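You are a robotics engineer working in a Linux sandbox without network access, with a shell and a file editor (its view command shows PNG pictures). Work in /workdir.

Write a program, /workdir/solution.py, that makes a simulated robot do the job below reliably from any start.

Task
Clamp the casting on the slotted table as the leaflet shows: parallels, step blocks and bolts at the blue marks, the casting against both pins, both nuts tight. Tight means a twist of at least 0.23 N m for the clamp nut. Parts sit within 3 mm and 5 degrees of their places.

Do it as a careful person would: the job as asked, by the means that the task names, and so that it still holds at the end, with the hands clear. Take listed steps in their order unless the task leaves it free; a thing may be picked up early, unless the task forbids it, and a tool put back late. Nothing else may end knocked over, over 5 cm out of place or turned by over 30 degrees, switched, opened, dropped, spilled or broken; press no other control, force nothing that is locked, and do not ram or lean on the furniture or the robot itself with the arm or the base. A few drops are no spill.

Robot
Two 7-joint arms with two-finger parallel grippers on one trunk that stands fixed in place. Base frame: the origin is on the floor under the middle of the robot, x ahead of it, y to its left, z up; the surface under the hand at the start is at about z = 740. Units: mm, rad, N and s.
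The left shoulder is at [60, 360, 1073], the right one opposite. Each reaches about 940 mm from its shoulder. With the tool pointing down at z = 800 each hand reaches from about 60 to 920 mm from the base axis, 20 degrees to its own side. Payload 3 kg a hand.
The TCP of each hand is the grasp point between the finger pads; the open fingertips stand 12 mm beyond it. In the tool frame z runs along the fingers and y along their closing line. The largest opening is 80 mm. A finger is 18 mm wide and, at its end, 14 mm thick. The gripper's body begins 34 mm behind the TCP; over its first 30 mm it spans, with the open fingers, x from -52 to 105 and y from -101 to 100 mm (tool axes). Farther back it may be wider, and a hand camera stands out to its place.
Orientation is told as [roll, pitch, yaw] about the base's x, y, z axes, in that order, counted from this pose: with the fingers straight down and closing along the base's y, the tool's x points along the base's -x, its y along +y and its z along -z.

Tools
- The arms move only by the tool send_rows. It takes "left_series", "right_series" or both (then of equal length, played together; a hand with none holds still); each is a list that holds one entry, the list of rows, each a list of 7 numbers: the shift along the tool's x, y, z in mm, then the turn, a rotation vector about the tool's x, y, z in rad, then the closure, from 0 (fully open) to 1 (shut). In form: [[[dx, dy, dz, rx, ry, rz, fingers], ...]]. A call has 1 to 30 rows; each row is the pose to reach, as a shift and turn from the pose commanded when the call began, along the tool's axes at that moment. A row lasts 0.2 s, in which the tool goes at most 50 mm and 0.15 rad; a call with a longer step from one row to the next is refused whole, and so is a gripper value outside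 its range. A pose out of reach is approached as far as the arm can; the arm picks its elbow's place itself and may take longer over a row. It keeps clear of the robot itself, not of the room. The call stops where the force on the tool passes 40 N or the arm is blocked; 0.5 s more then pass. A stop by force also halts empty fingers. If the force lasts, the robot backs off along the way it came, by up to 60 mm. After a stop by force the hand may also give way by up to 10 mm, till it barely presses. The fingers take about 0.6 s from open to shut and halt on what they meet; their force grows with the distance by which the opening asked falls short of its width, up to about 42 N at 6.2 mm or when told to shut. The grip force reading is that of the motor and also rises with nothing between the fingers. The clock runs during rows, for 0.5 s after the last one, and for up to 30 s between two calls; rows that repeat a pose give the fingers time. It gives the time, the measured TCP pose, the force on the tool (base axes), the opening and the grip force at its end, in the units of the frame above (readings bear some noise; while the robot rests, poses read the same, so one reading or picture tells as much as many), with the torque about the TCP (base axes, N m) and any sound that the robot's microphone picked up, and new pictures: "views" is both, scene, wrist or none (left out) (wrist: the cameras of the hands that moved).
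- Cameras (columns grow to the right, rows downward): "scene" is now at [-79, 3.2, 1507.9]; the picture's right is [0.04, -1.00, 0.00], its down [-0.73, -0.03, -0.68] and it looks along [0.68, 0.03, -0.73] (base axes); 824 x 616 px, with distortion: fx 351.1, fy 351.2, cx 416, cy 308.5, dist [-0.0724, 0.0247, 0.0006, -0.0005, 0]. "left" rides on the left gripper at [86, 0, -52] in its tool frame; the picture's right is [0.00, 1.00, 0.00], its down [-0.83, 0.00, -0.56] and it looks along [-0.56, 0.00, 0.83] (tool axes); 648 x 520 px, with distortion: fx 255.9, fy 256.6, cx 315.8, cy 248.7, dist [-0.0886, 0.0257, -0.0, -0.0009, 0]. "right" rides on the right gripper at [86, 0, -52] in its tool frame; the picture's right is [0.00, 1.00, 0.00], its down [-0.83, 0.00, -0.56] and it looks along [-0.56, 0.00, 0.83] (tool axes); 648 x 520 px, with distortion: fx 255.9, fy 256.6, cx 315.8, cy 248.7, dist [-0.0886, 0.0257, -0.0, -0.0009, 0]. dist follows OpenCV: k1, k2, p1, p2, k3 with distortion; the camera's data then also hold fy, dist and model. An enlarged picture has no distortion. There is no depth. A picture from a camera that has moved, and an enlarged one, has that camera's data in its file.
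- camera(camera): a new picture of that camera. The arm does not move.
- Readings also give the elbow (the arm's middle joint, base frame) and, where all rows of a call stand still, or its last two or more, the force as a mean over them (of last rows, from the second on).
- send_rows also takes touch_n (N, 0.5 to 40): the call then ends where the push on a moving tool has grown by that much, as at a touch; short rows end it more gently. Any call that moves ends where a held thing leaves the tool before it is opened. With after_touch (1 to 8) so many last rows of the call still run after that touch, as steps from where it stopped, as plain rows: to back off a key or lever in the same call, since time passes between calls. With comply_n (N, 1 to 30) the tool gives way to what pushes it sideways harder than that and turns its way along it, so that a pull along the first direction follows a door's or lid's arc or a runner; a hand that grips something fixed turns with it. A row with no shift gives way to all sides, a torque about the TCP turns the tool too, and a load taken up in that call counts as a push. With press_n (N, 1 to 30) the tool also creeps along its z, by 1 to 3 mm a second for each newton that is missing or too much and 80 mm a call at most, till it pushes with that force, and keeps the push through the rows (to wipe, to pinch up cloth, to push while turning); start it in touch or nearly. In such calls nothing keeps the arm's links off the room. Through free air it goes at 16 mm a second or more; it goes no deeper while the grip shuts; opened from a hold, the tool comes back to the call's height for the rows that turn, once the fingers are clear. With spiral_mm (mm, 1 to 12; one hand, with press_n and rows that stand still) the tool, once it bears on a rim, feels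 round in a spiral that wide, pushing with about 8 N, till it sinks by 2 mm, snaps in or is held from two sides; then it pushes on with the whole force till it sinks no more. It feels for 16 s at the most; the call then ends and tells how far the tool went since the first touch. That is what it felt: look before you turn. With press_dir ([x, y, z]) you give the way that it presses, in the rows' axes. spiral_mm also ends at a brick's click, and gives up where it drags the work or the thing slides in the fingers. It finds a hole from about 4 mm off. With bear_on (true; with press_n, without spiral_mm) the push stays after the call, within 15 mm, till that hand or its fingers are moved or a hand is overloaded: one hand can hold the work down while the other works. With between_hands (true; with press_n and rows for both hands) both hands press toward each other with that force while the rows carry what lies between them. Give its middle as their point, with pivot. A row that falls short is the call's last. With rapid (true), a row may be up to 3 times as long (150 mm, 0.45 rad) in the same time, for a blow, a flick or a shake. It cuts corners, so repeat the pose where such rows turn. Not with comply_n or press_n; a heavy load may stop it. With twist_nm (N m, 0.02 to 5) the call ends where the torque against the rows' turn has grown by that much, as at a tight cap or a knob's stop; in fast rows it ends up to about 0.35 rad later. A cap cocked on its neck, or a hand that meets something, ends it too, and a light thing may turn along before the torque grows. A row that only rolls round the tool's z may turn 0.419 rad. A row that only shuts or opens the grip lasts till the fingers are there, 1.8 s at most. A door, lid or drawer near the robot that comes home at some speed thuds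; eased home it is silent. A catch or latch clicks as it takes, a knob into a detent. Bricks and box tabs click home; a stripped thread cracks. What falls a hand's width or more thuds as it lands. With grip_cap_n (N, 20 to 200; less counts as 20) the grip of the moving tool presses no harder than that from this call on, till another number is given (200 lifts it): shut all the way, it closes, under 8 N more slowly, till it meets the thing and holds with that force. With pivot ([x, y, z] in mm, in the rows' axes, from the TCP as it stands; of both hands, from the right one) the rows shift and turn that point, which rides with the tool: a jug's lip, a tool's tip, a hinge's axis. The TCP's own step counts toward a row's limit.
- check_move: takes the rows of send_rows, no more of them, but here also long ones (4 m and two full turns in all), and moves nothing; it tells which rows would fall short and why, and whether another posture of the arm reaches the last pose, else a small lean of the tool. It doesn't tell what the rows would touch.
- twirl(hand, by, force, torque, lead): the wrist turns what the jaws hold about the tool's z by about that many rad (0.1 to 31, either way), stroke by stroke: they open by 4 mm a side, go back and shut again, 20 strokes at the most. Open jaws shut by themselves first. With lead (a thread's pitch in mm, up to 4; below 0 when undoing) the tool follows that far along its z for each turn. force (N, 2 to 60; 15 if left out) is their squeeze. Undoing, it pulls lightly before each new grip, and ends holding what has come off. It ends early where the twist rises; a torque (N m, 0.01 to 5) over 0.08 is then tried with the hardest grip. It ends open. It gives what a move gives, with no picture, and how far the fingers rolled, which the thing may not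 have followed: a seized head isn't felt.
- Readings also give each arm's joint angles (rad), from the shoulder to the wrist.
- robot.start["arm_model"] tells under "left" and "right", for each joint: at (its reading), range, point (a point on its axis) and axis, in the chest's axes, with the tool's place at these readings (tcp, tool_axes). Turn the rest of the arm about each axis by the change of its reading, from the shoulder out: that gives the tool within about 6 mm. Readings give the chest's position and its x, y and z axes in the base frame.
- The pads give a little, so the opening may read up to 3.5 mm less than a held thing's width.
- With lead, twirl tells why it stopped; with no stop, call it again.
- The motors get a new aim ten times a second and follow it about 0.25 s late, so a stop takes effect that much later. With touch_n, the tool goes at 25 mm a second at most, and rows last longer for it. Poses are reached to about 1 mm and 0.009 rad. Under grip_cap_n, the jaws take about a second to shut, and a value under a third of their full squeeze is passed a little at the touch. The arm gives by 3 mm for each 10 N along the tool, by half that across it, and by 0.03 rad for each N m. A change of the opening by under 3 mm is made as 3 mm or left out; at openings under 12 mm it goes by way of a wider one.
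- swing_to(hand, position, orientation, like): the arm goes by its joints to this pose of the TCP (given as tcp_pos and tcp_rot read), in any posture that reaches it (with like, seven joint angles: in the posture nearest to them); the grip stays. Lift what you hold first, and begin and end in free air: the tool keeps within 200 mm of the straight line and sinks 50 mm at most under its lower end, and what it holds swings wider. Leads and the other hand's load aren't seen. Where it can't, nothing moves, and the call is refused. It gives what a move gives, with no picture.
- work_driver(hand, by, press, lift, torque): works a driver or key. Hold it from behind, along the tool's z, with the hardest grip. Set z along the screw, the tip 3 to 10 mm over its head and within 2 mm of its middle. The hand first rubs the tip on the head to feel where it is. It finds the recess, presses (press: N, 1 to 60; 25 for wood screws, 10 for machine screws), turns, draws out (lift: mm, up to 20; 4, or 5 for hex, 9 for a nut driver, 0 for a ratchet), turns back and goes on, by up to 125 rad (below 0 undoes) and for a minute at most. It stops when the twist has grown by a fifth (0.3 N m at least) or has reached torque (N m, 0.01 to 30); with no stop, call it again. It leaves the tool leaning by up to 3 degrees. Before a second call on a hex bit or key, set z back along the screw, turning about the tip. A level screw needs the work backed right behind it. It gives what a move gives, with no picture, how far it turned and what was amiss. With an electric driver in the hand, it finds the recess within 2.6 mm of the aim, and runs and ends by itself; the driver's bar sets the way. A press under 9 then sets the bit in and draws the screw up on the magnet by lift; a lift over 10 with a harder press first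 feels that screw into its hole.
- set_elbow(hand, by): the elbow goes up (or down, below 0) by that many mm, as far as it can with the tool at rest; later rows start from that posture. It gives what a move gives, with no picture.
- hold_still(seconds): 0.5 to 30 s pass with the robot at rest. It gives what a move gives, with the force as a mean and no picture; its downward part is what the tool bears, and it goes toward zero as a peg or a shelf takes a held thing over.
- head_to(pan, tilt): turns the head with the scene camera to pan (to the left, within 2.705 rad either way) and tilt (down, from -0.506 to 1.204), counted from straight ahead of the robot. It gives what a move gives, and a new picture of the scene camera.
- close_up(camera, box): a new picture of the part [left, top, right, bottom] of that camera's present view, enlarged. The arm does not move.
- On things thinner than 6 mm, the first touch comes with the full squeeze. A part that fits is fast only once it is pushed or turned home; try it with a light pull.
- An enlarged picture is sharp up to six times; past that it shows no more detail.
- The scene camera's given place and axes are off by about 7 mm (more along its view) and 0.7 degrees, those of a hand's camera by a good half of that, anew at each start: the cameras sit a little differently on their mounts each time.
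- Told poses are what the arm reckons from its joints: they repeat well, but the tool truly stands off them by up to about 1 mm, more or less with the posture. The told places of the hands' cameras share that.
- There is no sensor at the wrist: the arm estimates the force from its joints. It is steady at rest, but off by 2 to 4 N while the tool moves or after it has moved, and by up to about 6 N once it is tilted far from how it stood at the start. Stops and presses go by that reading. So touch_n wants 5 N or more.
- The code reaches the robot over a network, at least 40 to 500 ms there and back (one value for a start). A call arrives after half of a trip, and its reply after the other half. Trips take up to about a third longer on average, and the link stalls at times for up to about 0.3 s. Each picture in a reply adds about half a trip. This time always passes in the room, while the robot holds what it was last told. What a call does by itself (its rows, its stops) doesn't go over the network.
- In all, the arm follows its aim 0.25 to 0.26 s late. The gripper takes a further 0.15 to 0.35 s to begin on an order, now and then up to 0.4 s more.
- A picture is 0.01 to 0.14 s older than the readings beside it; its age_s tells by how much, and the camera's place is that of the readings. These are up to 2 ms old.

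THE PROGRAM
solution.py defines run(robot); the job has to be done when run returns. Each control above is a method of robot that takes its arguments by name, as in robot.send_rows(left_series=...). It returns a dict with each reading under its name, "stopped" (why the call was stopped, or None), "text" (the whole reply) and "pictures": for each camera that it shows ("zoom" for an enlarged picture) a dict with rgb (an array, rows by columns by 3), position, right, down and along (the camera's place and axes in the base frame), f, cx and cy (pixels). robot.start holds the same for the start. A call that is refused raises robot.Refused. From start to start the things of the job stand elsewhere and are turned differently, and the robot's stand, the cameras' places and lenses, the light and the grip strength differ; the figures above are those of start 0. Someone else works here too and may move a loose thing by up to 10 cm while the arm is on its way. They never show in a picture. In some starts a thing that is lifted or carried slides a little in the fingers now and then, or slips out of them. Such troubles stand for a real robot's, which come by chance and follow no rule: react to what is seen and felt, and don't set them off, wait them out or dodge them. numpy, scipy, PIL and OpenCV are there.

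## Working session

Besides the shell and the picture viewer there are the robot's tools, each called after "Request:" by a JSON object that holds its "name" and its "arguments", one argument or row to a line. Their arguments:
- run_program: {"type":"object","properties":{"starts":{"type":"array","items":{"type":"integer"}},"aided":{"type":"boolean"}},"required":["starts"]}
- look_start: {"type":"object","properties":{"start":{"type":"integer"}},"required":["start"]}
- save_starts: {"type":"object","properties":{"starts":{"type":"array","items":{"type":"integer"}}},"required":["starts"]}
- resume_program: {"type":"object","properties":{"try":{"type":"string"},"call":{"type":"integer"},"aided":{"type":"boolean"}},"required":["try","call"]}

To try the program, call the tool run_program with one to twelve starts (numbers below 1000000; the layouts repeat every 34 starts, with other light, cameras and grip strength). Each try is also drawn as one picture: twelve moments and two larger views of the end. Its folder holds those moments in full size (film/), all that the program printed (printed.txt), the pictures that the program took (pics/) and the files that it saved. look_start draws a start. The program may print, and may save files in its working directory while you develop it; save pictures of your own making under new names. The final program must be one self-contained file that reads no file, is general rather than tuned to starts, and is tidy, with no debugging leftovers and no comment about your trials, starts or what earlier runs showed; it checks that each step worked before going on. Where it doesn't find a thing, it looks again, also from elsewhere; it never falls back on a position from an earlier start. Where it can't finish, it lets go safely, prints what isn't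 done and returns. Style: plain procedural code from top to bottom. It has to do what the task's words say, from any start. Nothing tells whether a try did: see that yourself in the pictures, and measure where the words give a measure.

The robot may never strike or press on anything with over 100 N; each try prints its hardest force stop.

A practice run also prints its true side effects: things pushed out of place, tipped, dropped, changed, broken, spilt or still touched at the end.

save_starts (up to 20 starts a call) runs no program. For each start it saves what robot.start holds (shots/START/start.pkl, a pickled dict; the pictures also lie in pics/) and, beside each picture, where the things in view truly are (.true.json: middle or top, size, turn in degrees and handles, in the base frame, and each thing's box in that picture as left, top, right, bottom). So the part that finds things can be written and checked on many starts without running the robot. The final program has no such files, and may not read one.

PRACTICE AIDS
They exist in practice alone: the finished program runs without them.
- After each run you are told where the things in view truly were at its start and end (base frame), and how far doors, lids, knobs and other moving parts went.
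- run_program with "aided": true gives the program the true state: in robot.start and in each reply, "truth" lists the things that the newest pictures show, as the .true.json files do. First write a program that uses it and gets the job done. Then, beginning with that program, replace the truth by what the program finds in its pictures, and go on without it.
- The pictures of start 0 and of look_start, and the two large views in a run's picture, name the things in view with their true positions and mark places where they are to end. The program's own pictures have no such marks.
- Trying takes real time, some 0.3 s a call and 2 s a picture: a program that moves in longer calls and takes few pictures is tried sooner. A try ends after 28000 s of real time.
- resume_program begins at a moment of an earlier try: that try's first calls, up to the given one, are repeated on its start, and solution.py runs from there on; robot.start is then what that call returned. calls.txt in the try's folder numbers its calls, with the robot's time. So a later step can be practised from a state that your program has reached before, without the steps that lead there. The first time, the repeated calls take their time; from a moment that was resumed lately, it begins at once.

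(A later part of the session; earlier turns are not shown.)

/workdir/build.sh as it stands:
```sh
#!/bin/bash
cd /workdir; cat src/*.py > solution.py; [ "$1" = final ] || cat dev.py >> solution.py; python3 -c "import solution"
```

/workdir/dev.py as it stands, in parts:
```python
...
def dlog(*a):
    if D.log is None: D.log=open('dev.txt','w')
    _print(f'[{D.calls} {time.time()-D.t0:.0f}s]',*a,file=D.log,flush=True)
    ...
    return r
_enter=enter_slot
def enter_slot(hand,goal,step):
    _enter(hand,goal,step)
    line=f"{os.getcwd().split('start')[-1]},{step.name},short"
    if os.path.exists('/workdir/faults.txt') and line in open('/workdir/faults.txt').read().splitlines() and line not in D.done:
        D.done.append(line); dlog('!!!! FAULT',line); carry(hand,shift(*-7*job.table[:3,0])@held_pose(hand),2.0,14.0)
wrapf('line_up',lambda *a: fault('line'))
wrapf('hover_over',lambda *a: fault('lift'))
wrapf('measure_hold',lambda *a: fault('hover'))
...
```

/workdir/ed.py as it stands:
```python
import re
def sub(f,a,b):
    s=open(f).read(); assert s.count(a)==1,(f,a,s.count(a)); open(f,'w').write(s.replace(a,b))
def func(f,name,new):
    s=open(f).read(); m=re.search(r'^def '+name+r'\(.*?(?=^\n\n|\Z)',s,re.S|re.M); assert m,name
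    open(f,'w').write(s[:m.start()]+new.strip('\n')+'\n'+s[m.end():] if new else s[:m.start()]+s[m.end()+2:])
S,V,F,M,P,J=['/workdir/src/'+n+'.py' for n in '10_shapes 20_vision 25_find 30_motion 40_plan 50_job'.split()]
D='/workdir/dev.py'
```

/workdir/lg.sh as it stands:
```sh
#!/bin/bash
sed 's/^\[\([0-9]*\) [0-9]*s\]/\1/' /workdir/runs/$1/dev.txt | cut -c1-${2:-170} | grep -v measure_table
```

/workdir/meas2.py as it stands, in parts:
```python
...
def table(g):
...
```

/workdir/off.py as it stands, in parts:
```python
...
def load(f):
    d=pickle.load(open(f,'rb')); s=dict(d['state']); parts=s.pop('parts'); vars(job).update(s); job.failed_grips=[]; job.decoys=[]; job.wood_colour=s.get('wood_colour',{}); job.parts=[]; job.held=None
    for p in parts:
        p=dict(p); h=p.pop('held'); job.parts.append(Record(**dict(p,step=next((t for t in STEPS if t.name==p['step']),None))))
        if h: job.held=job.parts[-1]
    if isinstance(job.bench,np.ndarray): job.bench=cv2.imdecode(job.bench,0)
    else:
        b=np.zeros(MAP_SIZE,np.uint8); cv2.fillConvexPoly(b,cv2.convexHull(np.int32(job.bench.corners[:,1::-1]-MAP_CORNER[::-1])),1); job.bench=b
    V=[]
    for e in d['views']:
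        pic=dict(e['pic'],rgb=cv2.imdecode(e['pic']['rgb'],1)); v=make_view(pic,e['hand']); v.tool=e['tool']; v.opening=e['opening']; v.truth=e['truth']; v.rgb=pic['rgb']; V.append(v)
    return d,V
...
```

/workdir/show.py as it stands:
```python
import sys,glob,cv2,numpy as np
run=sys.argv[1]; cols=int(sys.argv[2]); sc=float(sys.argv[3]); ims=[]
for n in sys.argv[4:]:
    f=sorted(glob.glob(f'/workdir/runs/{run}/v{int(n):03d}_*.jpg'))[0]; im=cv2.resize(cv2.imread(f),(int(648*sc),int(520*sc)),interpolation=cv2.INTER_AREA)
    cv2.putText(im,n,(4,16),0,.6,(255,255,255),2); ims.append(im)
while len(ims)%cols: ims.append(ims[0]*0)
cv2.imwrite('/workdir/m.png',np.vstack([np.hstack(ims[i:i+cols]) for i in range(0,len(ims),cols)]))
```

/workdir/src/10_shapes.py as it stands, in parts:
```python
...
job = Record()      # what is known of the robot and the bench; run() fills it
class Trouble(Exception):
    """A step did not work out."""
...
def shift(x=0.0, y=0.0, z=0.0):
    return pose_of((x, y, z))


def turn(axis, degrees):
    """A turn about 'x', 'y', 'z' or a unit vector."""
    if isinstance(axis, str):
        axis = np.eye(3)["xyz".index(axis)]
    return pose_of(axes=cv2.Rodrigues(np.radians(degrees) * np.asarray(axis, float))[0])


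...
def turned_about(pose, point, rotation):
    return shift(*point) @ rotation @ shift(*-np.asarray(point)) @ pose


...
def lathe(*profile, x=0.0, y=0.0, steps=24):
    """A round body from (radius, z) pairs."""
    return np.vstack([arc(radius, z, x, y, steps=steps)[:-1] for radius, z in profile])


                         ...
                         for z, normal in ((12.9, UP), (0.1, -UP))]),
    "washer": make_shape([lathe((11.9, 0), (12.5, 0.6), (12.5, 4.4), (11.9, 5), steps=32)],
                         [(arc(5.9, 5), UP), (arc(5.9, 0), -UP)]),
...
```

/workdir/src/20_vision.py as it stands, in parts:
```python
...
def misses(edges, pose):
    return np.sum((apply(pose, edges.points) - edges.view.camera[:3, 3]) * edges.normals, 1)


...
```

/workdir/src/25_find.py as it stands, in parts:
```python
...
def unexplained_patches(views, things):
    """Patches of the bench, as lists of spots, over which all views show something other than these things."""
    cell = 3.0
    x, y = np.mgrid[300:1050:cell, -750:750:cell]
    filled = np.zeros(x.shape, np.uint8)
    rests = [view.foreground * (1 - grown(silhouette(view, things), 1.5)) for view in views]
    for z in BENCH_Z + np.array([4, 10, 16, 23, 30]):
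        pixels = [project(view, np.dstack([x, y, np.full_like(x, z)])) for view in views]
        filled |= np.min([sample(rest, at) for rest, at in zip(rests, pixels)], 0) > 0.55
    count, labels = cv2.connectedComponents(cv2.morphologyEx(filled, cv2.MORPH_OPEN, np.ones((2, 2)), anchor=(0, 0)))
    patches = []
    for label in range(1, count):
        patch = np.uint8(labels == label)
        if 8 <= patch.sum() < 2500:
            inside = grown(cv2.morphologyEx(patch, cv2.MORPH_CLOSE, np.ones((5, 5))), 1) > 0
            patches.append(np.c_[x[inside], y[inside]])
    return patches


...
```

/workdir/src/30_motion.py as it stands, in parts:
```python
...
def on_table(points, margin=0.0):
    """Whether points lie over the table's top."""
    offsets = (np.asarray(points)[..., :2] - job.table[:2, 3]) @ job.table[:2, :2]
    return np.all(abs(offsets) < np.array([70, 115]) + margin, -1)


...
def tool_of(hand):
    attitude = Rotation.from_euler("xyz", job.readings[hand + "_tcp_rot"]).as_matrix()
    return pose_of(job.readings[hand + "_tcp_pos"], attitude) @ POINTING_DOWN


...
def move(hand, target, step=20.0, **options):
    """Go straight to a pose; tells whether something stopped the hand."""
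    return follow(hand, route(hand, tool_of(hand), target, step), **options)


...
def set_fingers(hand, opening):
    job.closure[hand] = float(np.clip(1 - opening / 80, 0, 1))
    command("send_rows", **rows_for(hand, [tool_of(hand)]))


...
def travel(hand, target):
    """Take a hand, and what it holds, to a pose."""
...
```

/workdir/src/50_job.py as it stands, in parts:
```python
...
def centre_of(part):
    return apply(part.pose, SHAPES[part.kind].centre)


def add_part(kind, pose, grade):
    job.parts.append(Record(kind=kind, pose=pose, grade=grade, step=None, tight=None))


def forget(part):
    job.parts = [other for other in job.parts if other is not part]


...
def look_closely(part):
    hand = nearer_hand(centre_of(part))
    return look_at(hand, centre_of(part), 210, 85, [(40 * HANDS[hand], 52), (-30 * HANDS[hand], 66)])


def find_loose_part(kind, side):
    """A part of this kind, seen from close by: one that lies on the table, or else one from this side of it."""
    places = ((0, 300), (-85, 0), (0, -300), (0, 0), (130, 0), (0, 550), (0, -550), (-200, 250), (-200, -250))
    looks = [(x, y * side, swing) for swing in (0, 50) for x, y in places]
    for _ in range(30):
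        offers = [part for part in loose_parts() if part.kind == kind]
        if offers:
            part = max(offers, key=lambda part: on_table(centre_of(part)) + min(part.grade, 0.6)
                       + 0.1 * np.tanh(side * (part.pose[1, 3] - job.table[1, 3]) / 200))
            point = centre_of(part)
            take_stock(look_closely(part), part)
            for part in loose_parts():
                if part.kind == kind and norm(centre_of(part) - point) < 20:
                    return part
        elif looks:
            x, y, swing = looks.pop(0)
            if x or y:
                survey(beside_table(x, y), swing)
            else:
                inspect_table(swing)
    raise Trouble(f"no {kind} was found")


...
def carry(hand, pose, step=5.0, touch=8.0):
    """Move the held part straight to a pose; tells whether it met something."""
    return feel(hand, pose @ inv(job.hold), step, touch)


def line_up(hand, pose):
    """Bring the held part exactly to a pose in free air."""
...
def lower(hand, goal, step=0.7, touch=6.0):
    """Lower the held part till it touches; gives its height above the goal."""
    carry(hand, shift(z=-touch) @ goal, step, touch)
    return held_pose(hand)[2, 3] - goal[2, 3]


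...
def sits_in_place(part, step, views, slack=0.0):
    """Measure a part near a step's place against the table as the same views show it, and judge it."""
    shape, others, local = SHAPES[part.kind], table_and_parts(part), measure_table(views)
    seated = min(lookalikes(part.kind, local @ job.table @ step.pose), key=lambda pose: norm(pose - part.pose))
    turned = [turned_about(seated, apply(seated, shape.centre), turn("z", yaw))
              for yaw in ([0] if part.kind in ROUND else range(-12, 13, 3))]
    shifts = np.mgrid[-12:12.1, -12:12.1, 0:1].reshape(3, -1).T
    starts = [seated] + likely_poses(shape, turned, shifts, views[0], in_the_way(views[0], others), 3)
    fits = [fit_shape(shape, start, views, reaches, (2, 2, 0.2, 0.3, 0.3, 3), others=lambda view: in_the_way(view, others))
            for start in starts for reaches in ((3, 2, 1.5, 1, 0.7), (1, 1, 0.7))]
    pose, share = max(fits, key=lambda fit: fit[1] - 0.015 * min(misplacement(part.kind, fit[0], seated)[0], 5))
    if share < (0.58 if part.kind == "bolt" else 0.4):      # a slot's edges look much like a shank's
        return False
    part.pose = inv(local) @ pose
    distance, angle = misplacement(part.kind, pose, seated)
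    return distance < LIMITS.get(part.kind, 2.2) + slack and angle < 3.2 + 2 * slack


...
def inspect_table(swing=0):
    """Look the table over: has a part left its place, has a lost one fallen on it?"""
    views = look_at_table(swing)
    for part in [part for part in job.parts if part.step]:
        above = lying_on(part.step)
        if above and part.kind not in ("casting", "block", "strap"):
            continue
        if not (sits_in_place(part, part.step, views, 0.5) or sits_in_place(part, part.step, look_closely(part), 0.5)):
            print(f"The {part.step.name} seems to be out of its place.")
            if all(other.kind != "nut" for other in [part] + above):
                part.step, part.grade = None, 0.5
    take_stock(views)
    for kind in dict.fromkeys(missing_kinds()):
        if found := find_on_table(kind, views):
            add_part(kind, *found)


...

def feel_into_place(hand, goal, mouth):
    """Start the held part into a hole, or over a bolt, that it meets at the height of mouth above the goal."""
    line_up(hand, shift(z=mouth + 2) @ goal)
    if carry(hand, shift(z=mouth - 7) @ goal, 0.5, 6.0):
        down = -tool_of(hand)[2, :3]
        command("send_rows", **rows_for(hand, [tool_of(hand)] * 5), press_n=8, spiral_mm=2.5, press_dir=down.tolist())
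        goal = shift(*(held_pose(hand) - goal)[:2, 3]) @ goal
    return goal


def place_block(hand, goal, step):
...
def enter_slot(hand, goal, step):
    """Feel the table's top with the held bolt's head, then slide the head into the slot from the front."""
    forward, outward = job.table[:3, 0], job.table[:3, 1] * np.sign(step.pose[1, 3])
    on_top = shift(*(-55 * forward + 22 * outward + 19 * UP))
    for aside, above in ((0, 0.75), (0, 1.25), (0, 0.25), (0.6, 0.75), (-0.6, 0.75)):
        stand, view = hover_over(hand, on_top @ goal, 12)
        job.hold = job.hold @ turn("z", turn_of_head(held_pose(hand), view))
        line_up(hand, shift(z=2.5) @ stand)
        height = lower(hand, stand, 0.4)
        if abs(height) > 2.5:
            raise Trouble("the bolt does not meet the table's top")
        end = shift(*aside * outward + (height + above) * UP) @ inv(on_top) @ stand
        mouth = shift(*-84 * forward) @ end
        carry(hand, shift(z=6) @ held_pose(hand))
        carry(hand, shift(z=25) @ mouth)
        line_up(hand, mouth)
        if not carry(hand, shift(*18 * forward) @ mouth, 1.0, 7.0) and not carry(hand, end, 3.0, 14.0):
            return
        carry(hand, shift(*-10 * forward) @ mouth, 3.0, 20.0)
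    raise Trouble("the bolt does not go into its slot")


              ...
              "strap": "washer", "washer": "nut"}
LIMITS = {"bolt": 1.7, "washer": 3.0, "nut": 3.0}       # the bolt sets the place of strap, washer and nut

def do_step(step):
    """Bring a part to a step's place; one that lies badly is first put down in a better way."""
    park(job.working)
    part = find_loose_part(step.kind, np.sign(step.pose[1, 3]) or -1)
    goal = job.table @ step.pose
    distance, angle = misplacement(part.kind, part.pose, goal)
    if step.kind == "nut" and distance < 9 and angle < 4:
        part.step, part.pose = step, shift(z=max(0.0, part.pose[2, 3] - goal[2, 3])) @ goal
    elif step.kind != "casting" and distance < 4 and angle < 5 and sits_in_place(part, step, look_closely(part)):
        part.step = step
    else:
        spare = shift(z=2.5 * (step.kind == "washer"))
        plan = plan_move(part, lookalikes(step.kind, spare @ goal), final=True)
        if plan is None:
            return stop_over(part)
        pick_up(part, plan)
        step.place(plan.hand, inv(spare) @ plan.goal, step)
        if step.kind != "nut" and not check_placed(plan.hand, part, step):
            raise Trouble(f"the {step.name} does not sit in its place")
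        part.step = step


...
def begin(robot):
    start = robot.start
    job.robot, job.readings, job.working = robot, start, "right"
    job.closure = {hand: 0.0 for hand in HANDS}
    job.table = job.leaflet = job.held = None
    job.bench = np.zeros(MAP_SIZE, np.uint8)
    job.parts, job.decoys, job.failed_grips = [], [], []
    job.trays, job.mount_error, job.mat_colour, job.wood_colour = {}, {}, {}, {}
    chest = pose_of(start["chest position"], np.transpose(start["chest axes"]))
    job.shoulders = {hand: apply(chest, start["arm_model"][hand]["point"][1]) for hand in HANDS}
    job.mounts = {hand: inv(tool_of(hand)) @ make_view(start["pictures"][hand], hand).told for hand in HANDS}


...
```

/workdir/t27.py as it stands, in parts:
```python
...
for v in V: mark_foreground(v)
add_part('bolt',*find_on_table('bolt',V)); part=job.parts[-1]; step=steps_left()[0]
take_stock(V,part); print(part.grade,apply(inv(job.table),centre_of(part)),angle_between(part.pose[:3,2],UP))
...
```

```bash
cd /workdir && python3 - <<'E'
from ed import *
sub(S,'lathe((11.9, 0), (12.5, 0.6), (12.5, 4.4), (11.9, 5), steps=32)','lathe((11.95, 0), (12.55, 0.6), (12.55, 4.4), (11.95, 5), steps=32)')
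sub(F,'''    x, y = np.mgrid[300:1050:cell, -750:750:cell]
''','''    x, y = np.mgrid[300:1050:cell, job.table[1, 3] - 630:job.table[1, 3] + 630:cell]
''')
func(J,'add_part','''
def add_part(kind, pose, grade):
    """Note a part, unless it is known already."""
    part = Record(kind=kind, pose=pose, grade=grade, step=None, tight=None)
    if not any(other.kind == kind and norm(centre_of(other) - centre_of(part)) < 8 for other in job.parts):
        job.parts.append(part)
''')
sub(J,'''on_table(centre_of(part)) + min(part.grade, 0.6)
''','''on_table(centre_of(part)) + 3 * min(part.grade, 0.6)
''')
func(J,'feel_into_place','''
def feel_into_place(hand, goal, mouth):
    """Start the held part into a hole, or over a bolt, that it meets at the height of mouth above the goal."""
    for offset in ((0, 0), (1.2, 0), (-1.2, 0), (0, 1.2), (0, -1.2)):
        aim = shift(*tool_of(hand)[:2, :2] @ offset) @ goal
        line_up(hand, shift(z=mouth + 2.5) @ aim)
        if not carry(hand, shift(z=mouth - 7) @ aim, 0.5, 7.0):
            return aim
    raise Trouble(f"the {job.held.kind} does not find its way in")
''')
sub(J,'''        line_up(hand, shift(z=2.5) @ stand)
        height = lower(hand, stand, 0.4)
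        if abs(height) > 2.5:
''','''        line_up(hand, shift(z=4) @ stand)
        height = lower(hand, stand, 0.4)
        if abs(height) > 3.7:
''')
sub(J,'''    return distance < LIMITS.get(part.kind, 2.2) + slack and angle < 3.2 + 2 * slack
''','''    slack = max(slack, 0.3 * np.clip(job.misses.count(step.name) - 1, 0, 2))
    return distance < LIMITS.get(part.kind, 2.2) + slack and angle < 3.2 + 2 * slack
''')
sub(J,'''    """Measure a part near a step's place against the table as the same views show it, and judge it."""
''','''    """Measure a part near a step's place against the table as the same views show it, and judge it.

    The margin kept from the 3 mm and 5 degrees allowed shrinks when a step keeps missing it.
    """
''')
sub(J,'''            raise Trouble(f"the {step.name} does not sit in its place")
''','''            job.misses.append(step.name)
            raise Trouble(f"the {step.name} does not sit in its place")
''')
sub(J,'sits_in_place(part, part.step, views, 0.5) or sits_in_place(part, part.step, look_closely(part), 0.5)','sits_in_place(part, part.step, views, 0.7) or sits_in_place(part, part.step, look_closely(part), 0.7)')
sub(J,'"bolt": 1.7, "washer": 3.0, "nut": 3.0}','"bolt": 1.3, "washer": 2.7, "nut": 2.7}')
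sub(J,'job.parts, job.decoys, job.failed_grips = [], [], []','job.parts, job.decoys, job.failed_grips, job.misses = [], [], [], []')
sub(D,'''_enter=enter_slot
def enter_slot(hand,goal,step):
''','''_enter=enter_slot
def enter_slot(hand,goal,step):
    for w,off,rot in (('slot',(-82,0,0),turn(job.table[:3,1],25)),('mat',(-130,0,-8),turn(job.table[:3,0],-25)),('top',(-50,30,26),turn(job.table[:3,1],25))):
        line=f"{os.getcwd().split('start')[-1]},{step.name},{w}"
        if os.path.exists('/workdir/faults.txt') and line in open('/workdir/faults.txt').read().splitlines() and line not in D.done:
            D.done.append(line); dlog('!!!! FAULT',line); p=shift(*job.table[:3,:3]@off)@goal; travel(hand,shift(z=30)@p@inv(job.hold)); carry(hand,turned_about(p,p[:3,3],rot))
            h=job.held; job.held=None; set_fingers(hand,40); move(hand,shift(z=70)@tool_of(hand)); job.held=h; set_fingers(hand,0)
''')
E
sed -i 's/job.decoys=\[\];/job.decoys=[]; job.misses=[];/' off.py; ./build.sh; cat > faults.txt <<'E'
46,left bolt,slot
48,right bolt,mat
49,left bolt,top
50,right bolt,slot
50,right nut,line
73,left strap,line
73,left washer,carry
34,left bolt,mat
34,casting,carry
E
rm -rf runs/00* runs/01[0-7]*/pics runs/019_start9/pics; du -sh runs
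```

```text
2.7G	runs
```

Request:
{"name": "run_program", "arguments": {
  "starts": [46,48,49,50,73,34],
  "aided": true
}}

```text
start 46: the program ran to its end; ended at 1679 s after 982 calls; force stops 0; side effects: none; picture: runs/025_start46/film.png
truly, at the start (base frame, mm): slotted table middle [693.0, -12.0, 756.0], turned -114.0 degrees; aluminium casting middle [748.0, 416.0, 765.0], turned 154.0 degrees; stop pin middle [621.0, 386.0, 775.0], turned 25.0 degrees; tee bolt middle [555.0, 300.0, 796.0], turned -86.0 degrees; steel parallel middle [725.0, -430.0, 761.0], turned -109.0 degrees; step block middle [743.0, 249.0, 773.0], turned 91.0 degrees; strap clamp middle [659.0, 327.0, 766.0], turned -86.0 degrees; clamp washer middle [645.0, 226.0, 762.0], turned -86.0 degrees; stop pin middle [438.0, -400.0, 763.0], turned 162.0 degrees; tee bolt middle [532.0, -344.0, 796.0], turned -109.0 degrees; steel parallel middle [682.0, -416.0, 761.0], turned -109.0 degrees; step block middle [777.0, -231.0, 752.0], turned -60.0 degrees; strap clamp middle [625.0, -397.0, 766.0], turned -109.0 degrees; clamp washer middle [639.0, -295.0, 762.0], turned -109.0 degrees; clamp nut middle [571.0, 176.0, 760.0], turned 97.0 degrees; clamp nut middle [545.0, -269.0, 760.0], turned -30.0 degrees
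truly, at the end (base frame, mm): slotted table middle [693.0, -12.0, 756.0], turned -114.0 degrees; aluminium casting middle [693.0, -13.0, 806.0], turned 66.0 degrees; stop pin middle [711.0, -53.0, 783.0], turned -11.0 degrees; tee bolt middle [717.0, 43.0, 798.0], turned -29.0 degrees; step block middle [721.0, 83.0, 793.0], turned -114.0 degrees; strap clamp middle [720.0, 50.0, 820.0], turned 66.0 degrees; clamp washer middle [717.0, 43.0, 829.0], turned -126.0 degrees; stop pin middle [735.0, 2.0, 783.0], turned 153.0 degrees; tee bolt middle [669.0, -67.0, 798.0], turned -119.0 degrees; steel parallel middle [679.0, -5.0, 781.0], turned -114.0 degrees; step block middle [641.0, -98.0, 793.0], turned -114.0 degrees; strap clamp middle [665.0, -76.0, 820.0], turned -115.0 degrees; clamp washer middle [669.0, -67.0, 829.0], turned -120.0 degrees; clamp nut middle [717.0, 43.0, 840.0], turned -136.0 degrees; clamp nut middle [669.0, -67.0, 840.0], turned 117.0 degrees; clamp parts board middle [635.0, -352.0, 752.0], turned -109.0 degrees
Mishap: the bolt slipped out.
The casting is clamped.

start 48: the program ran to its end; ended at 1583 s after 860 calls; force stops 0; side effects: none; picture: runs/025_start48/film.png
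truly, at the start (base frame, mm): slotted table middle [738.0, -19.0, 756.0], turned -114.0 degrees; aluminium casting middle [885.0, 382.0, 764.0], turned 62.0 degrees; stop pin middle [616.0, 403.0, 763.0], turned -27.0 degrees; tee bolt middle [620.0, 306.0, 796.0], turned -90.0 degrees; steel parallel middle [852.0, -338.0, 745.0], turned -89.0 degrees; step block middle [877.0, 202.0, 761.0], turned -2.0 degrees; strap clamp middle [725.0, 326.0, 766.0], turned -90.0 degrees; clamp washer middle [706.0, 226.0, 762.0], turned -90.0 degrees; stop pin middle [683.0, -470.0, 763.0], turned 154.0 degrees; tee bolt middle [601.0, -356.0, 796.0], turned -86.0 degrees; steel parallel middle [767.0, -365.0, 761.0], turned -86.0 degrees; step block middle [764.0, -194.0, 769.0], turned -33.0 degrees; strap clamp middle [707.0, -369.0, 766.0], turned -86.0 degrees; clamp washer middle [681.0, -270.0, 762.0], turned -86.0 degrees; clamp nut middle [605.0, 251.0, 760.0], turned 36.0 degrees; clamp nut middle [612.0, -303.0, 760.0], turned 15.0 degrees
truly, at the end (base frame, mm): slotted table middle [738.0, -19.0, 756.0], turned -114.0 degrees; aluminium casting middle [738.0, -20.0, 806.0], turned 66.0 degrees; stop pin middle [780.0, -5.0, 783.0], turned -29.0 degrees; tee bolt middle [762.0, 36.0, 798.0], turned -120.0 degrees; steel parallel middle [724.0, -14.0, 781.0], turned 66.0 degrees; step block middle [767.0, 75.0, 793.0], turned -114.0 degrees; strap clamp middle [766.0, 44.0, 820.0], turned 65.0 degrees; clamp washer middle [762.0, 35.0, 829.0], turned -97.0 degrees; stop pin middle [756.0, -60.0, 783.0], turned 179.0 degrees; tee bolt middle [714.0, -74.0, 798.0], turned -29.0 degrees; step block middle [687.0, -105.0, 793.0], turned -114.0 degrees; strap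 clamp middle [709.0, -83.0, 820.0], turned -114.0 degrees; clamp washer middle [713.0, -74.0, 829.0], turned -57.0 degrees; clamp nut middle [762.0, 36.0, 840.0], turned 142.0 degrees; clamp nut middle [714.0, -74.0, 840.0], turned 150.0 degrees; clamp parts board middle [699.0, -324.0, 752.0], turned -86.0 degrees
Mishap: the bolt slipped out.
The casting is clamped.

start 49: the program ran to its end; ended at 1549 s after 857 calls; force stops 0; side effects: none; picture: runs/025_start49/film.png
truly, at the start (base frame, mm): slotted table middle [683.0, 16.0, 756.0], turned -85.0 degrees; aluminium casting middle [741.0, 365.0, 768.0], turned -92.0 degrees; stop pin middle [607.0, 444.0, 747.0], turned 13.0 degrees; tee bolt middle [550.0, 314.0, 796.0], turned -73.0 degrees; steel parallel middle [698.0, -400.0, 761.0], turned 55.0 degrees; step block middle [785.0, 270.0, 773.0], turned -116.0 degrees; strap clamp middle [645.0, 363.0, 766.0], turned -73.0 degrees; clamp washer middle [655.0, 261.0, 762.0], turned -73.0 degrees; stop pin middle [550.0, -355.0, 775.0], turned 5.0 degrees; tee bolt middle [539.0, -271.0, 796.0], turned -114.0 degrees; steel parallel middle [674.0, -368.0, 761.0], turned 70.0 degrees; step block middle [715.0, -281.0, 773.0], turned -6.0 degrees; strap clamp middle [628.0, -332.0, 766.0], turned -114.0 degrees; clamp washer middle [649.0, -232.0, 762.0], turned -114.0 degrees; clamp nut middle [519.0, 249.0, 754.0], turned 170.0 degrees; clamp nut middle [547.0, -209.0, 760.0], turned 130.0 degrees
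truly, at the end (base frame, mm): slotted table middle [683.0, 16.0, 756.0], turned -85.0 degrees; aluminium casting middle [684.0, 16.0, 806.0], turned -85.0 degrees; stop pin middle [714.0, 49.0, 783.0], turned 95.0 degrees; tee bolt middle [678.0, 76.0, 798.0], turned -1.0 degrees; steel parallel middle [698.0, 18.0, 781.0], turned 94.0 degrees; step block middle [663.0, 114.0, 793.0], turned -86.0 degrees; strap clamp middle [678.0, 85.0, 820.0], turned 94.0 degrees; clamp washer middle [678.0, 76.0, 829.0], turned -89.0 degrees; stop pin middle [719.0, -11.0, 783.0], turned 27.0 degrees; tee bolt middle [688.0, -44.0, 798.0], turned -91.0 degrees; steel parallel middle [668.0, 15.0, 781.0], turned 94.0 degrees; step block middle [680.0, -84.0, 793.0], turned -86.0 degrees; strap clamp middle [688.0, -53.0, 820.0], turned -85.0 degrees; clamp washer middle [688.0, -43.0, 829.0], turned -91.0 degrees; clamp nut middle [678.0, 76.0, 840.0], turned -97.0 degrees; clamp nut middle [688.0, -44.0, 840.0], turned -88.0 degrees
Mishap: the bolt slipped out.
Mishap: the right bolt does not sit in its place.
The casting is clamped.

start 50: the program ran to its end; ended at 1864 s after 926 calls; force stops 0; side effects: none; picture: runs/025_start50/film.png
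truly, at the start (base frame, mm): slotted table middle [673.0, 40.0, 756.0], turned -103.0 degrees; aluminium casting middle [709.0, 397.0, 768.0], turned 136.0 degrees; stop pin middle [575.0, 452.0, 763.0], turned 60.0 degrees; tee bolt middle [510.0, 336.0, 796.0], turned -93.0 degrees; steel parallel middle [808.0, -280.0, 745.0], turned 92.0 degrees; step block middle [718.0, 293.0, 773.0], turned -20.0 degrees; strap clamp middle [615.0, 351.0, 766.0], turned -93.0 degrees; clamp washer middle [591.0, 252.0, 762.0], turned -93.0 degrees; stop pin middle [563.0, -366.0, 775.0], turned -126.0 degrees; tee bolt middle [541.0, -333.0, 796.0], turned -77.0 degrees; steel parallel middle [707.0, -315.0, 761.0], turned -77.0 degrees; step block middle [698.0, -172.0, 773.0], turned 161.0 degrees; strap clamp middle [648.0, -328.0, 766.0], turned -77.0 degrees; clamp washer middle [606.0, -236.0, 762.0], turned -77.0 degrees; clamp nut middle [512.0, 298.0, 760.0], turned 78.0 degrees; clamp nut middle [545.0, -172.0, 748.0], turned 41.0 degrees
truly, at the end (base frame, mm): slotted table middle [673.0, 40.0, 756.0], turned -102.0 degrees; aluminium casting middle [674.0, 41.0, 806.0], turned 77.0 degrees; stop pin middle [713.0, 62.0, 783.0], turned 32.0 degrees; tee bolt middle [687.0, 99.0, 798.0], turned -108.0 degrees; steel parallel middle [659.0, 44.0, 781.0], turned -103.0 degrees; step block middle [684.0, 141.0, 793.0], turned -102.0 degrees; strap clamp middle [689.0, 107.0, 820.0], turned 76.0 degrees; clamp washer middle [688.0, 99.0, 829.0], turned -124.0 degrees; stop pin middle [699.0, 4.0, 783.0], turned -65.0 degrees; tee bolt middle [659.0, -18.0, 798.0], turned -18.0 degrees; step block middle [641.0, -54.0, 793.0], turned -102.0 degrees; strap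 clamp middle [658.0, -27.0, 820.0], turned -103.0 degrees; clamp washer middle [660.0, -18.0, 829.0], turned -101.0 degrees; clamp nut middle [687.0, 99.0, 840.0], turned -129.0 degrees; clamp nut middle [659.0, -18.0, 840.0], turned -174.0 degrees; clamp parts board middle [608.0, 306.0, 752.0], turned -93.0 degrees
Mishap: the bolt slipped out.
Mishap: something is under the bolt.
Mishap: the nut slipped out.
Mishap: the nut slipped out.
The casting is clamped.

start 73: the program ran to its end; ended at 4176 s after 2162 calls; force stops 0; side effects: none; picture: runs/025_start73/film.png
truly, at the start (base frame, mm): slotted table middle [621.0, 75.0, 756.0], turned -100.0 degrees; aluminium casting middle [717.0, 495.0, 765.0], turned -91.0 degrees; stop pin middle [451.0, 472.0, 763.0], turned 45.0 degrees; tee bolt middle [550.0, 388.0, 796.0], turned -89.0 degrees; steel parallel middle [754.0, -375.0, 761.0], turned -159.0 degrees; step block middle [811.0, 354.0, 768.0], turned 128.0 degrees; strap clamp middle [654.0, 410.0, 766.0], turned -89.0 degrees; clamp washer middle [636.0, 310.0, 762.0], turned -89.0 degrees; stop pin middle [579.0, -270.0, 775.0], turned -142.0 degrees; tee bolt middle [564.0, -215.0, 796.0], turned -115.0 degrees; steel parallel middle [734.0, -302.0, 761.0], turned 163.0 degrees; step block middle [809.0, -233.0, 773.0], turned -69.0 degrees; strap clamp middle [651.0, -277.0, 766.0], turned -115.0 degrees; clamp washer middle [675.0, -178.0, 762.0], turned -115.0 degrees; clamp nut middle [519.0, 325.0, 760.0], turned -11.0 degrees; clamp nut middle [637.0, -79.0, 754.0], turned 158.0 degrees
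truly, at the end (base frame, mm): slotted table middle [621.0, 75.0, 756.0], turned -100.0 degrees; aluminium casting middle [622.0, 74.0, 806.0], turned -100.0 degrees; stop pin middle [660.0, 98.0, 783.0], turned 34.0 degrees; tee bolt middle [632.0, 134.0, 797.0], turned -99.0 degrees; steel parallel middle [635.0, 72.0, 781.0], turned -100.0 degrees; step block middle [626.0, 174.0, 793.0], turned -100.0 degrees; strap clamp middle [528.0, -73.0, 746.0], turned -149.0 degrees; clamp washer middle [636.0, 310.0, 762.0], turned -89.0 degrees; stop pin middle [649.0, 39.0, 783.0], turned -77.0 degrees; tee bolt middle [611.0, 16.0, 797.0], turned -100.0 degrees; steel parallel middle [607.0, 77.0, 781.0], turned 81.0 degrees; step block middle [593.0, -21.0, 793.0], turned -100.0 degrees; strap clamp middle [634.0, 143.0, 820.0], turned 80.0 degrees; clamp washer middle [675.0, -178.0, 762.0], turned -115.0 degrees; clamp nut middle [519.0, 325.0, 760.0], turned -11.0 degrees; clamp nut middle [637.0, -79.0, 754.0], turned 158.0 degrees
Mishap: the strap slipped out.
The left bolt seems to be out of its place.
Mishap: the strap is not where it was.
Giving up: too many mishaps.
Not done: the right strap is not in its place; the right washer is not in its place; the left washer is not in its place; the right nut is not in its place; the left nut is not in its place.

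start 34: the program ran to its end; ended at 1737 s after 950 calls; force stops 0; side effects: none; picture: runs/025_start34/film.png
truly, at the start (base frame, mm): slotted table middle [654.0, 73.0, 756.0], turned -76.0 degrees; aluminium casting middle [788.0, 478.0, 764.0], turned 18.0 degrees; stop pin middle [577.0, 510.0, 763.0], turned 59.0 degrees; tee bolt middle [557.0, 392.0, 796.0], turned -97.0 degrees; steel parallel middle [814.0, -295.0, 757.0], turned -169.0 degrees; step block middle [688.0, 278.0, 773.0], turned -176.0 degrees; strap clamp middle [663.0, 399.0, 766.0], turned -97.0 degrees; clamp washer middle [631.0, 302.0, 762.0], turned -97.0 degrees; stop pin middle [477.0, -298.0, 763.0], turned 46.0 degrees; tee bolt middle [551.0, -241.0, 796.0], turned -90.0 degrees; steel parallel middle [727.0, -278.0, 761.0], turned -146.0 degrees; step block middle [701.0, -167.0, 773.0], turned 148.0 degrees; strap clamp middle [656.0, -260.0, 766.0], turned -90.0 degrees; clamp washer middle [636.0, -160.0, 762.0], turned -90.0 degrees; clamp nut middle [497.0, 372.0, 754.0], turned 73.0 degrees; clamp nut middle [580.0, -97.0, 754.0], turned -51.0 degrees
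truly, at the end (base frame, mm): slotted table middle [654.0, 73.0, 756.0], turned -76.0 degrees; aluminium casting middle [655.0, 73.0, 806.0], turned -76.0 degrees; stop pin middle [680.0, 110.0, 783.0], turned 50.0 degrees; tee bolt middle [639.0, 131.0, 798.0], turned 98.0 degrees; steel parallel middle [667.0, 77.0, 781.0], turned -76.0 degrees; step block middle [619.0, 167.0, 793.0], turned -76.0 degrees; strap clamp middle [637.0, 140.0, 820.0], turned 103.0 degrees; clamp washer middle [639.0, 132.0, 829.0], turned -113.0 degrees; stop pin middle [694.0, 52.0, 783.0], turned 37.0 degrees; tee bolt middle [669.0, 15.0, 798.0], turned -81.0 degrees; steel parallel middle [641.0, 71.0, 781.0], turned -76.0 degrees; step block middle [667.0, -26.0, 793.0], turned -76.0 degrees; strap clamp middle [671.0, 6.0, 820.0], turned -77.0 degrees; clamp washer middle [668.0, 15.0, 829.0], turned -82.0 degrees; clamp nut middle [639.0, 131.0, 840.0], turned 89.0 degrees; clamp nut middle [669.0, 15.0, 840.0], turned 32.0 degrees
Mishap: the casting slipped out.
Mishap: the bolt slipped out.
Mishap: the left hand did not get there.
Mishap: the right bolt does not sit in its place.
Mishap: the left hand did not get there.
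The casting is clamped.
```

```bash
cd /workdir; ./lg.sh 025_start73 140 | sed -n '/FAULT/,$p' | grep -v "sits.*True\|None$" | head -56; echo; ./lg.sh 025_start34 140 | grep -v "sits.*True\|None$"| grep -B5 "did not get\|does not sit"; echo;  ./lg.sh 025_start50 140 | grep -v "sits.*True\|None$"| grep -B5 "is under\|nut slipped";  ./lg.sh 025_start49 140 | grep -B4 "does not sit"
```

```text
340 !!!! FAULT 73,left strap,line
343 # Mishap: the strap slipped out.
344 == survey [628.4 114.7 740. ]
350 stock v64 1.3s washer0.76 strap0.78 washer0.82 nut0.85 
350 == inspect
356   sits v66 left bolt False 0.47 [0.1 0.3 0. ] 0.1 true [0.2 2.  0.5] 1 tilt 4
362   sits v68 left bolt False 0.39 [0.1 0.3 0. ] 0.1 true [0.2 2.  0.5] 1 tilt 4
362 # The left bolt seems to be out of its place.
362 stock v66 1.2s washer0.76 strap0.78 bolt0.40 
362   on table strap 8s ('0.47', 'err [ -3.  -18.2  -5.8] tilt 176.3/16 dyaw -8.3')
368 stock v70 2.6s strap0.47 | strap err [ -3.4 -15.1  -3.8] tilt 165.4/16 dyaw -0.4
369 plan strap 2.3s left cost 12.3 w 26 open 38 at [-7.5  0.   1.5] lean 45/30
370 plan strap 1.0s left cost 9.6 w 26 open 38 at [-7.4  0.   4.4] lean 35/28
373   pick_up v72 strap 0.54 err [ -3.6 -14.5  -4.4] tilt 164.1/16 dyaw -0.5
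381   hold v73 0.9s 0.82 moved [-7.8 -0.6 -5.9] [  0.  -22.7   0. ] err [  4.9 -11.  -12.1] tilt 124.7/78 dyaw 2.1
384 NOTE left hand out of reach, approached as far as the arm can row 1 (row 1: the arm is stretched; short by 3.0 mm and 0.035 rad)
385 NOTE left hand out of reach, approached as far as the arm can row 1 (row 1: the arm is stretched; short by 4.0 mm and 0.035 rad)
386 NOTE left hand out of reach, approached as far as the arm can row 8 (row 8: the arm is stretched; short by 3.0 mm and 0.0 rad)
386   lower 2.1
388 ==== STEP left bolt
390 == survey [606.3 373.9 741.5] 0
396 stock v74 0.9s washer0.87 nut0.43 
396 == survey [521.3  73.9 741.5] 0
402 stock v76 2.0s washer0.75 washer0.77 nut0.74 strap0.87 
402 == survey [ 606.3 -226.1  741.5] 0
410 stock v78 0.6s washer0.82 strap0.79 strap0.89 nut0.60 
410 == inspect
416 stock v80 0.2s nut0.60 
416   on table bolt 4s ('0.72', 'err [-2.  -1.3 -0.3] tilt 0.5/0 dyaw -6.0')
424 stock v82 0.5s bolt0.72 | bolt err [-0.6 -1.2 -0.5] tilt 0.0/0 dyaw -2.7
430 ==== STEP left strap
438 stock v86 0.8s strap0.93 nut0.55 | strap err [-0.9 -0.5  0.5] tilt 180.0/180 dyaw -0.5
441 plan strap 3.5s left cost 26.4 w 26 open 38 at [ 3.   0.  -4.8] lean 35/55
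442 NOTE right hand would fall short row 9 (row 9: joint 2, 5 at its end (1 is at the shoulder); short by 12.0 mm and 0.017 rad; no clear po
443 plan strap 1.6s right cost 18.4 w 26 open 38 at [-6.8  0.  -4.4] lean 25/53
446   pick_up v88 strap 0.80 err [-0.5  0.2 -0.3] tilt 179.9/180 dyaw -0.5
454   hold v89 0.8s 0.91 moved [ 0.2 -0.4  0.4] [-0.2 -0.1  0.1] err [ 0.  -0.1 -0.4] tilt 101.8/102 dyaw 0.7
460   lower -0.0
462 ==== STEP left strap
470 stock v90 2.6s washer0.82 strap0.79 nut0.46 strap0.74 | strap err [-8.7 -6.6  0.5] tilt 0.0/180 dyaw 0.6
476 stock v92 1.0s nut0.72 strap0.80 | strap err [-0.8 -0.8  0.5] tilt 180.0/180 dyaw 0.5
477 plan strap 1.9s right cost 5.3 w 26 open 38 at [-4.3  0.  -2.6] lean 5/5
480   pick_up v94 strap 0.86 err [-0.4 -1.   0.7] tilt 179.7/180 dyaw 0.5
488   hold v95 0.9s 0.92 moved [-0.2 -0.6  0.4] [ 0.1 -0.  -0.1] err [-0.2 -0.5 -0.2] tilt 179.7/180 dyaw 0.1
494   lower -0.6
496 ==== STEP left strap
504 stock v96 0.7s nut0.74 strap0.91 | strap err [-0.4 -0.9  0.5] tilt 180.0/180 dyaw -0.5
505 NOTE right hand would fall short row 8 (row 8: joint 5 at its end (1 is at the shoulder); short by 15.0 mm and 0.0 rad; no clear posture
506 plan strap 1.9s right cost 19.1 w 26 open 38 at [-7.5  0.  -5.8] lean 25/53
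509   pick_up v98 strap 0.81 err [ 0.2 -0.4 -0.3] tilt 179.9/180 dyaw -0.4
517   hold v99 0.8s 0.89 moved [ 0.4 -0.6  0.4] [-0.   0.2 -0. ] err [-0.1  0.2  0.1] tilt 101.9/102 dyaw 0.5
523   lower 0.4
525 ==== STEP left strap
533 stock v100 0.7s washer0.82 strap0.79 nut0.79 strap0.40 | strap err [-10.9  -8.9   0.5] tilt 0.0/180 dyaw -0.1
539 stock v102 0.9s washer0.82 strap0.81 | strap err [-0.5 -0.5  0.5] tilt 0.0/0 dyaw 0.5
540 plan strap 1.3s right cost 4.9 w 26 open 38 at [-5.1  0.  15.4] lean 0/0

267 stock v54 0.4s bolt0.86 | bolt err [0.3 0.2 0.5] tilt 93.4/93 dyaw 0.1
268 plan bolt 1.5s left cost 22.9 w 9 open 21 at [-0.2  8.8 34.5] lean 53/40
272   pick_up v56 bolt 0.88 err [ 0.7 -0.7  0.4] tilt 93.8/93 dyaw -0.1
279 NOTE left hand out of reach, approached as far as the arm can row 9 (row 9: joint 6 at its end (1 is at the shoulder); short by 3.0 mm a
280 NOTE left hand out of reach, approached as far as the arm can row 5 (row 5: joint 6 at its end (1 is at the shoulder); short by 4.0 mm a
280 # Mishap: the left hand did not get there.
--
351   pick_up v68 bolt 0.81 err [ 0.6  0.9 -0.3] tilt 0.4/0 dyaw -2.0
359   hold v69 1.3s 0.84 moved [ 0.4 -0.2  0. ] [-0.   0.5 -0.1] err [0.  0.9 0.4] tilt 0.8/1 dyaw -1.5
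359   head 2.5 1 dyaw 0.9
365   lower 0.1
376   sits v70 right bolt False 0.84 [-4.3 -0.2  0. ] 0.3 true [-3.6  0.1  0.5] -3 tilt 0
376 # Mishap: the right bolt does not sit in its place.
--
756 plan nut 2.7s left cost 19.4 w 28 open 40 at [-0.   3.9 19.4] lean 35/55
757 plan nut 0.7s left cost 9.8 w 28 open 40 at [-0.   4.9 12.7] lean 35/27
760   pick_up v121 nut 0.84 err [-1.   0.3  0.1] tilt 89.7/90 dyaw 0.4
767 NOTE left hand out of reach, approached as far as the arm can row 1 (row 1: joint 5, 6 at its end (1 is at the shoulder); short by 15.0 
768 NOTE left hand out of reach, approached as far as the arm can row 3 (row 3: joint 5, 6 at its end (1 is at the shoulder); short by 21.0 
768 # Mishap: the left hand did not get there.

274 stock v52 0.7s bolt0.74 | bolt err [ 0.3  0.8 -0.8] tilt 92.9/90 dyaw -13.2
275 plan bolt 1.8s right cost 17.3 w 18 open 30 at [-12.   0.   5.] lean 12/13
278   pick_up v54 bolt 0.70 err [ 0.2  0.6 -0.6] tilt 92.1/90 dyaw -10.2
286   hold v55 0.8s 0.75 moved [ 0.   0.2 -0.3] [ 0.  -0.2  0.3] err [-1.6 -1.1 -0.7] tilt 89.7/85 dyaw -23.1
290   lower 3.1
290 # Mishap: something is under the bolt.
--
611 plan nut 1.1s right cost 8.9 w 28 open 40 at [-2.1  5.6 15.3] lean 0/0
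614   pick_up v109 nut 0.87 err [0.5 0.8 0.5] tilt 0.5/0 dyaw 13.8
622   hold v110 0.7s 0.82 moved [ 0.2  0.3 -0. ] [ 0.1 -0.7  0. ] err [1.9 0.4 0.2] tilt 0.6/0 dyaw 14.9
622   over_bolt v110 bolt 0.74 err [ 0.6  1.2 -0.6] tilt 0.1/0 dyaw 0.3
622 !!!! FAULT 50,right nut,line
625 # Mishap: the nut slipped out.
--
653   pick_up v117 nut 0.84 err [-0.5 -0.6  0.3] tilt 0.3/0 dyaw 5.1
661   hold v118 0.7s 0.77 moved [-0.9  0.7 -0.7] [-0.1  0.1 -0. ] err [ 0.6  0.3 -0.2] tilt 0.3/0 dyaw 4.4
661   over_bolt v118 bolt 0.72 err [ 0.1  0.8 -0.4] tilt 0.2/0 dyaw -0.6
667   lower -1.0
668 STOP send_rows stopped in row 10 (left hand): the held thing left the tool; the commanded pose is now the measured one
668 # Mishap: the nut slipped out.
346   hold v63 1.1s 0.85 moved [ 0.3  1.2 -0.7] [0.1 0.3 0.1] err [-1.   0.2  0.4] tilt 0.5/0 dyaw 3.0
346   head -3.0  dyaw -0.0
352   lower 1.0
363   sits v64 right bolt False 0.85 [1.3 0.4 0. ] 0.2 true [ 0.7 -0.3  0.5] -2 tilt 0
363 # Mishap: the right bolt does not sit in its place.
```

```bash
cd /workdir && ./lg.sh 025_start73 140 | awk '$1>560 && $1<760' | grep "plan\|stock.*|\|hold" | grep -v None; python3 show.py 025_start73 4 0.6 70 71 72 73 89 90 91 92; sed -n 667,670p runs/025_start50/calls.txt; ./lg.sh 025_start50 140 | awk '$1>=668 && $1<720' | grep -v "sits.*True\|None$"
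```

```text
567 stock v106 0.7s strap0.87 | strap err [ 0.1 -0.6  0.5] tilt 0.0/0 dyaw 0.2
568 plan strap 1.8s left cost 5.9 w 26 open 38 at [-5.1  0.  15.4] lean 0/0
579   hold v109 1.0s 0.89 moved [-1.  -0.4  1.3] [ 0.2 -0.2  0.2] err [-0.1 -0.8 -0.6] tilt 0.4/1 dyaw -0.3
597 stock v111 1.0s nut0.75 strap0.76 | strap err [-0.7 -0.3  0.5] tilt 180.0/180 dyaw -0.3
598 plan strap 2.4s right cost 5.3 w 26 open 38 at [-4.3  0.  -2.6] lean 5/5
609   hold v114 0.9s 0.92 moved [-0.5 -0.6  0.8] [ 0.1  0.  -0. ] err [-0.   0.4 -0.6] tilt 179.7/180 dyaw 0.4
623 stock v115 0.7s nut0.75 strap0.93 | strap err [-0.4 -0.8  0.5] tilt 180.0/180 dyaw -0.3
625 plan strap 2.0s right cost 19.8 w 26 open 38 at [ 3.2  0.  -5.3] lean 30/48
636   hold v118 0.8s 0.87 moved [-0.2 -0.4  1.7] [-0.  -0.1 -0. ] err [-0.1 -0.2 -0.5] tilt 102.1/102 dyaw 0.5
652 stock v119 1.3s washer0.82 nut0.77 strap0.77 | strap err [-13.8  -7.9   0.5] tilt 180.0/180 dyaw -0.1
658 stock v121 0.8s nut0.72 strap0.83 | strap err [-0.8 -0.4  0.5] tilt 180.0/180 dyaw -0.2
659 plan strap 2.3s right cost 4.8 w 26 open 38 at [-5.1  0.  -2.6] lean 0/0
669   hold v124 0.9s 0.91 moved [-0.7 -0.4 -0.2] [0.  0.1 0.1] err [-0.2 -0.1 -0. ] tilt 179.9/180 dyaw 0.1
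686 stock v125 0.7s nut0.74 strap0.90 | strap err [-0.3 -1.4  0.5] tilt 180.0/180 dyaw 0.2
688 plan strap 2.2s right cost 16.0 w 26 open 38 at [-6.8  0.  -4.4] lean 25/53
712 stock v132 0.7s nut0.81 strap0.91 | strap err [-0.2 -0.5  0.5] tilt 180.0/180 dyaw -0.0
715 plan strap 5.7s left cost 21.5 w 26 open 38 at [13.2  0.  -7.3] lean 30/30
726   hold v135 0.8s 0.93 moved [-1.  -0.1  0.7] [-0.1 -0.1  0.2] err [-0.1 -0.4 -1.1] tilt 179.6/180 dyaw -0.2
742 stock v136 0.7s nut0.75 strap0.93 | strap err [-0.8 -1.2  0.5] tilt 180.0/180 dyaw -0.1
743 plan strap 1.2s right cost 17.0 w 26 open 38 at [-8.1  0.  -4. ] lean 50/40
744 plan strap 0.7s right cost 14.3 w 26 open 38 at [-7.2  0.  -4.2] lean 45/33
755   hold v139 0.8s 0.91 moved [-0.2 -0.5 -0.5] [ 0.  -0.2 -0.1] err [-0.4 -0.   0. ] tilt 101.5/102 dyaw 0.5
667 1368.2 s send_rows
668 1371.5 s send_rows
669 1374.4 s send_rows
670 1374.9 s check_move
668 STOP send_rows stopped in row 10 (left hand): the held thing left the tool; the commanded pose is now the measured one
668 # Mishap: the nut slipped out.
669 == survey [646.3 -31.1 740. ]
675 stock v119 0.2s  
675 == inspect
681 stock v121 0.2s  
681   on table nut 6s ('0.83', 'err [ 0.8  0.3 -0.2] tilt 0.8/4 dyaw 22.4')
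681 ==== STEP right nut
689 stock v123 0.7s nut0.80 | nut err [1.1 0.7 0. ] tilt 0.0/4 dyaw 30.7
```

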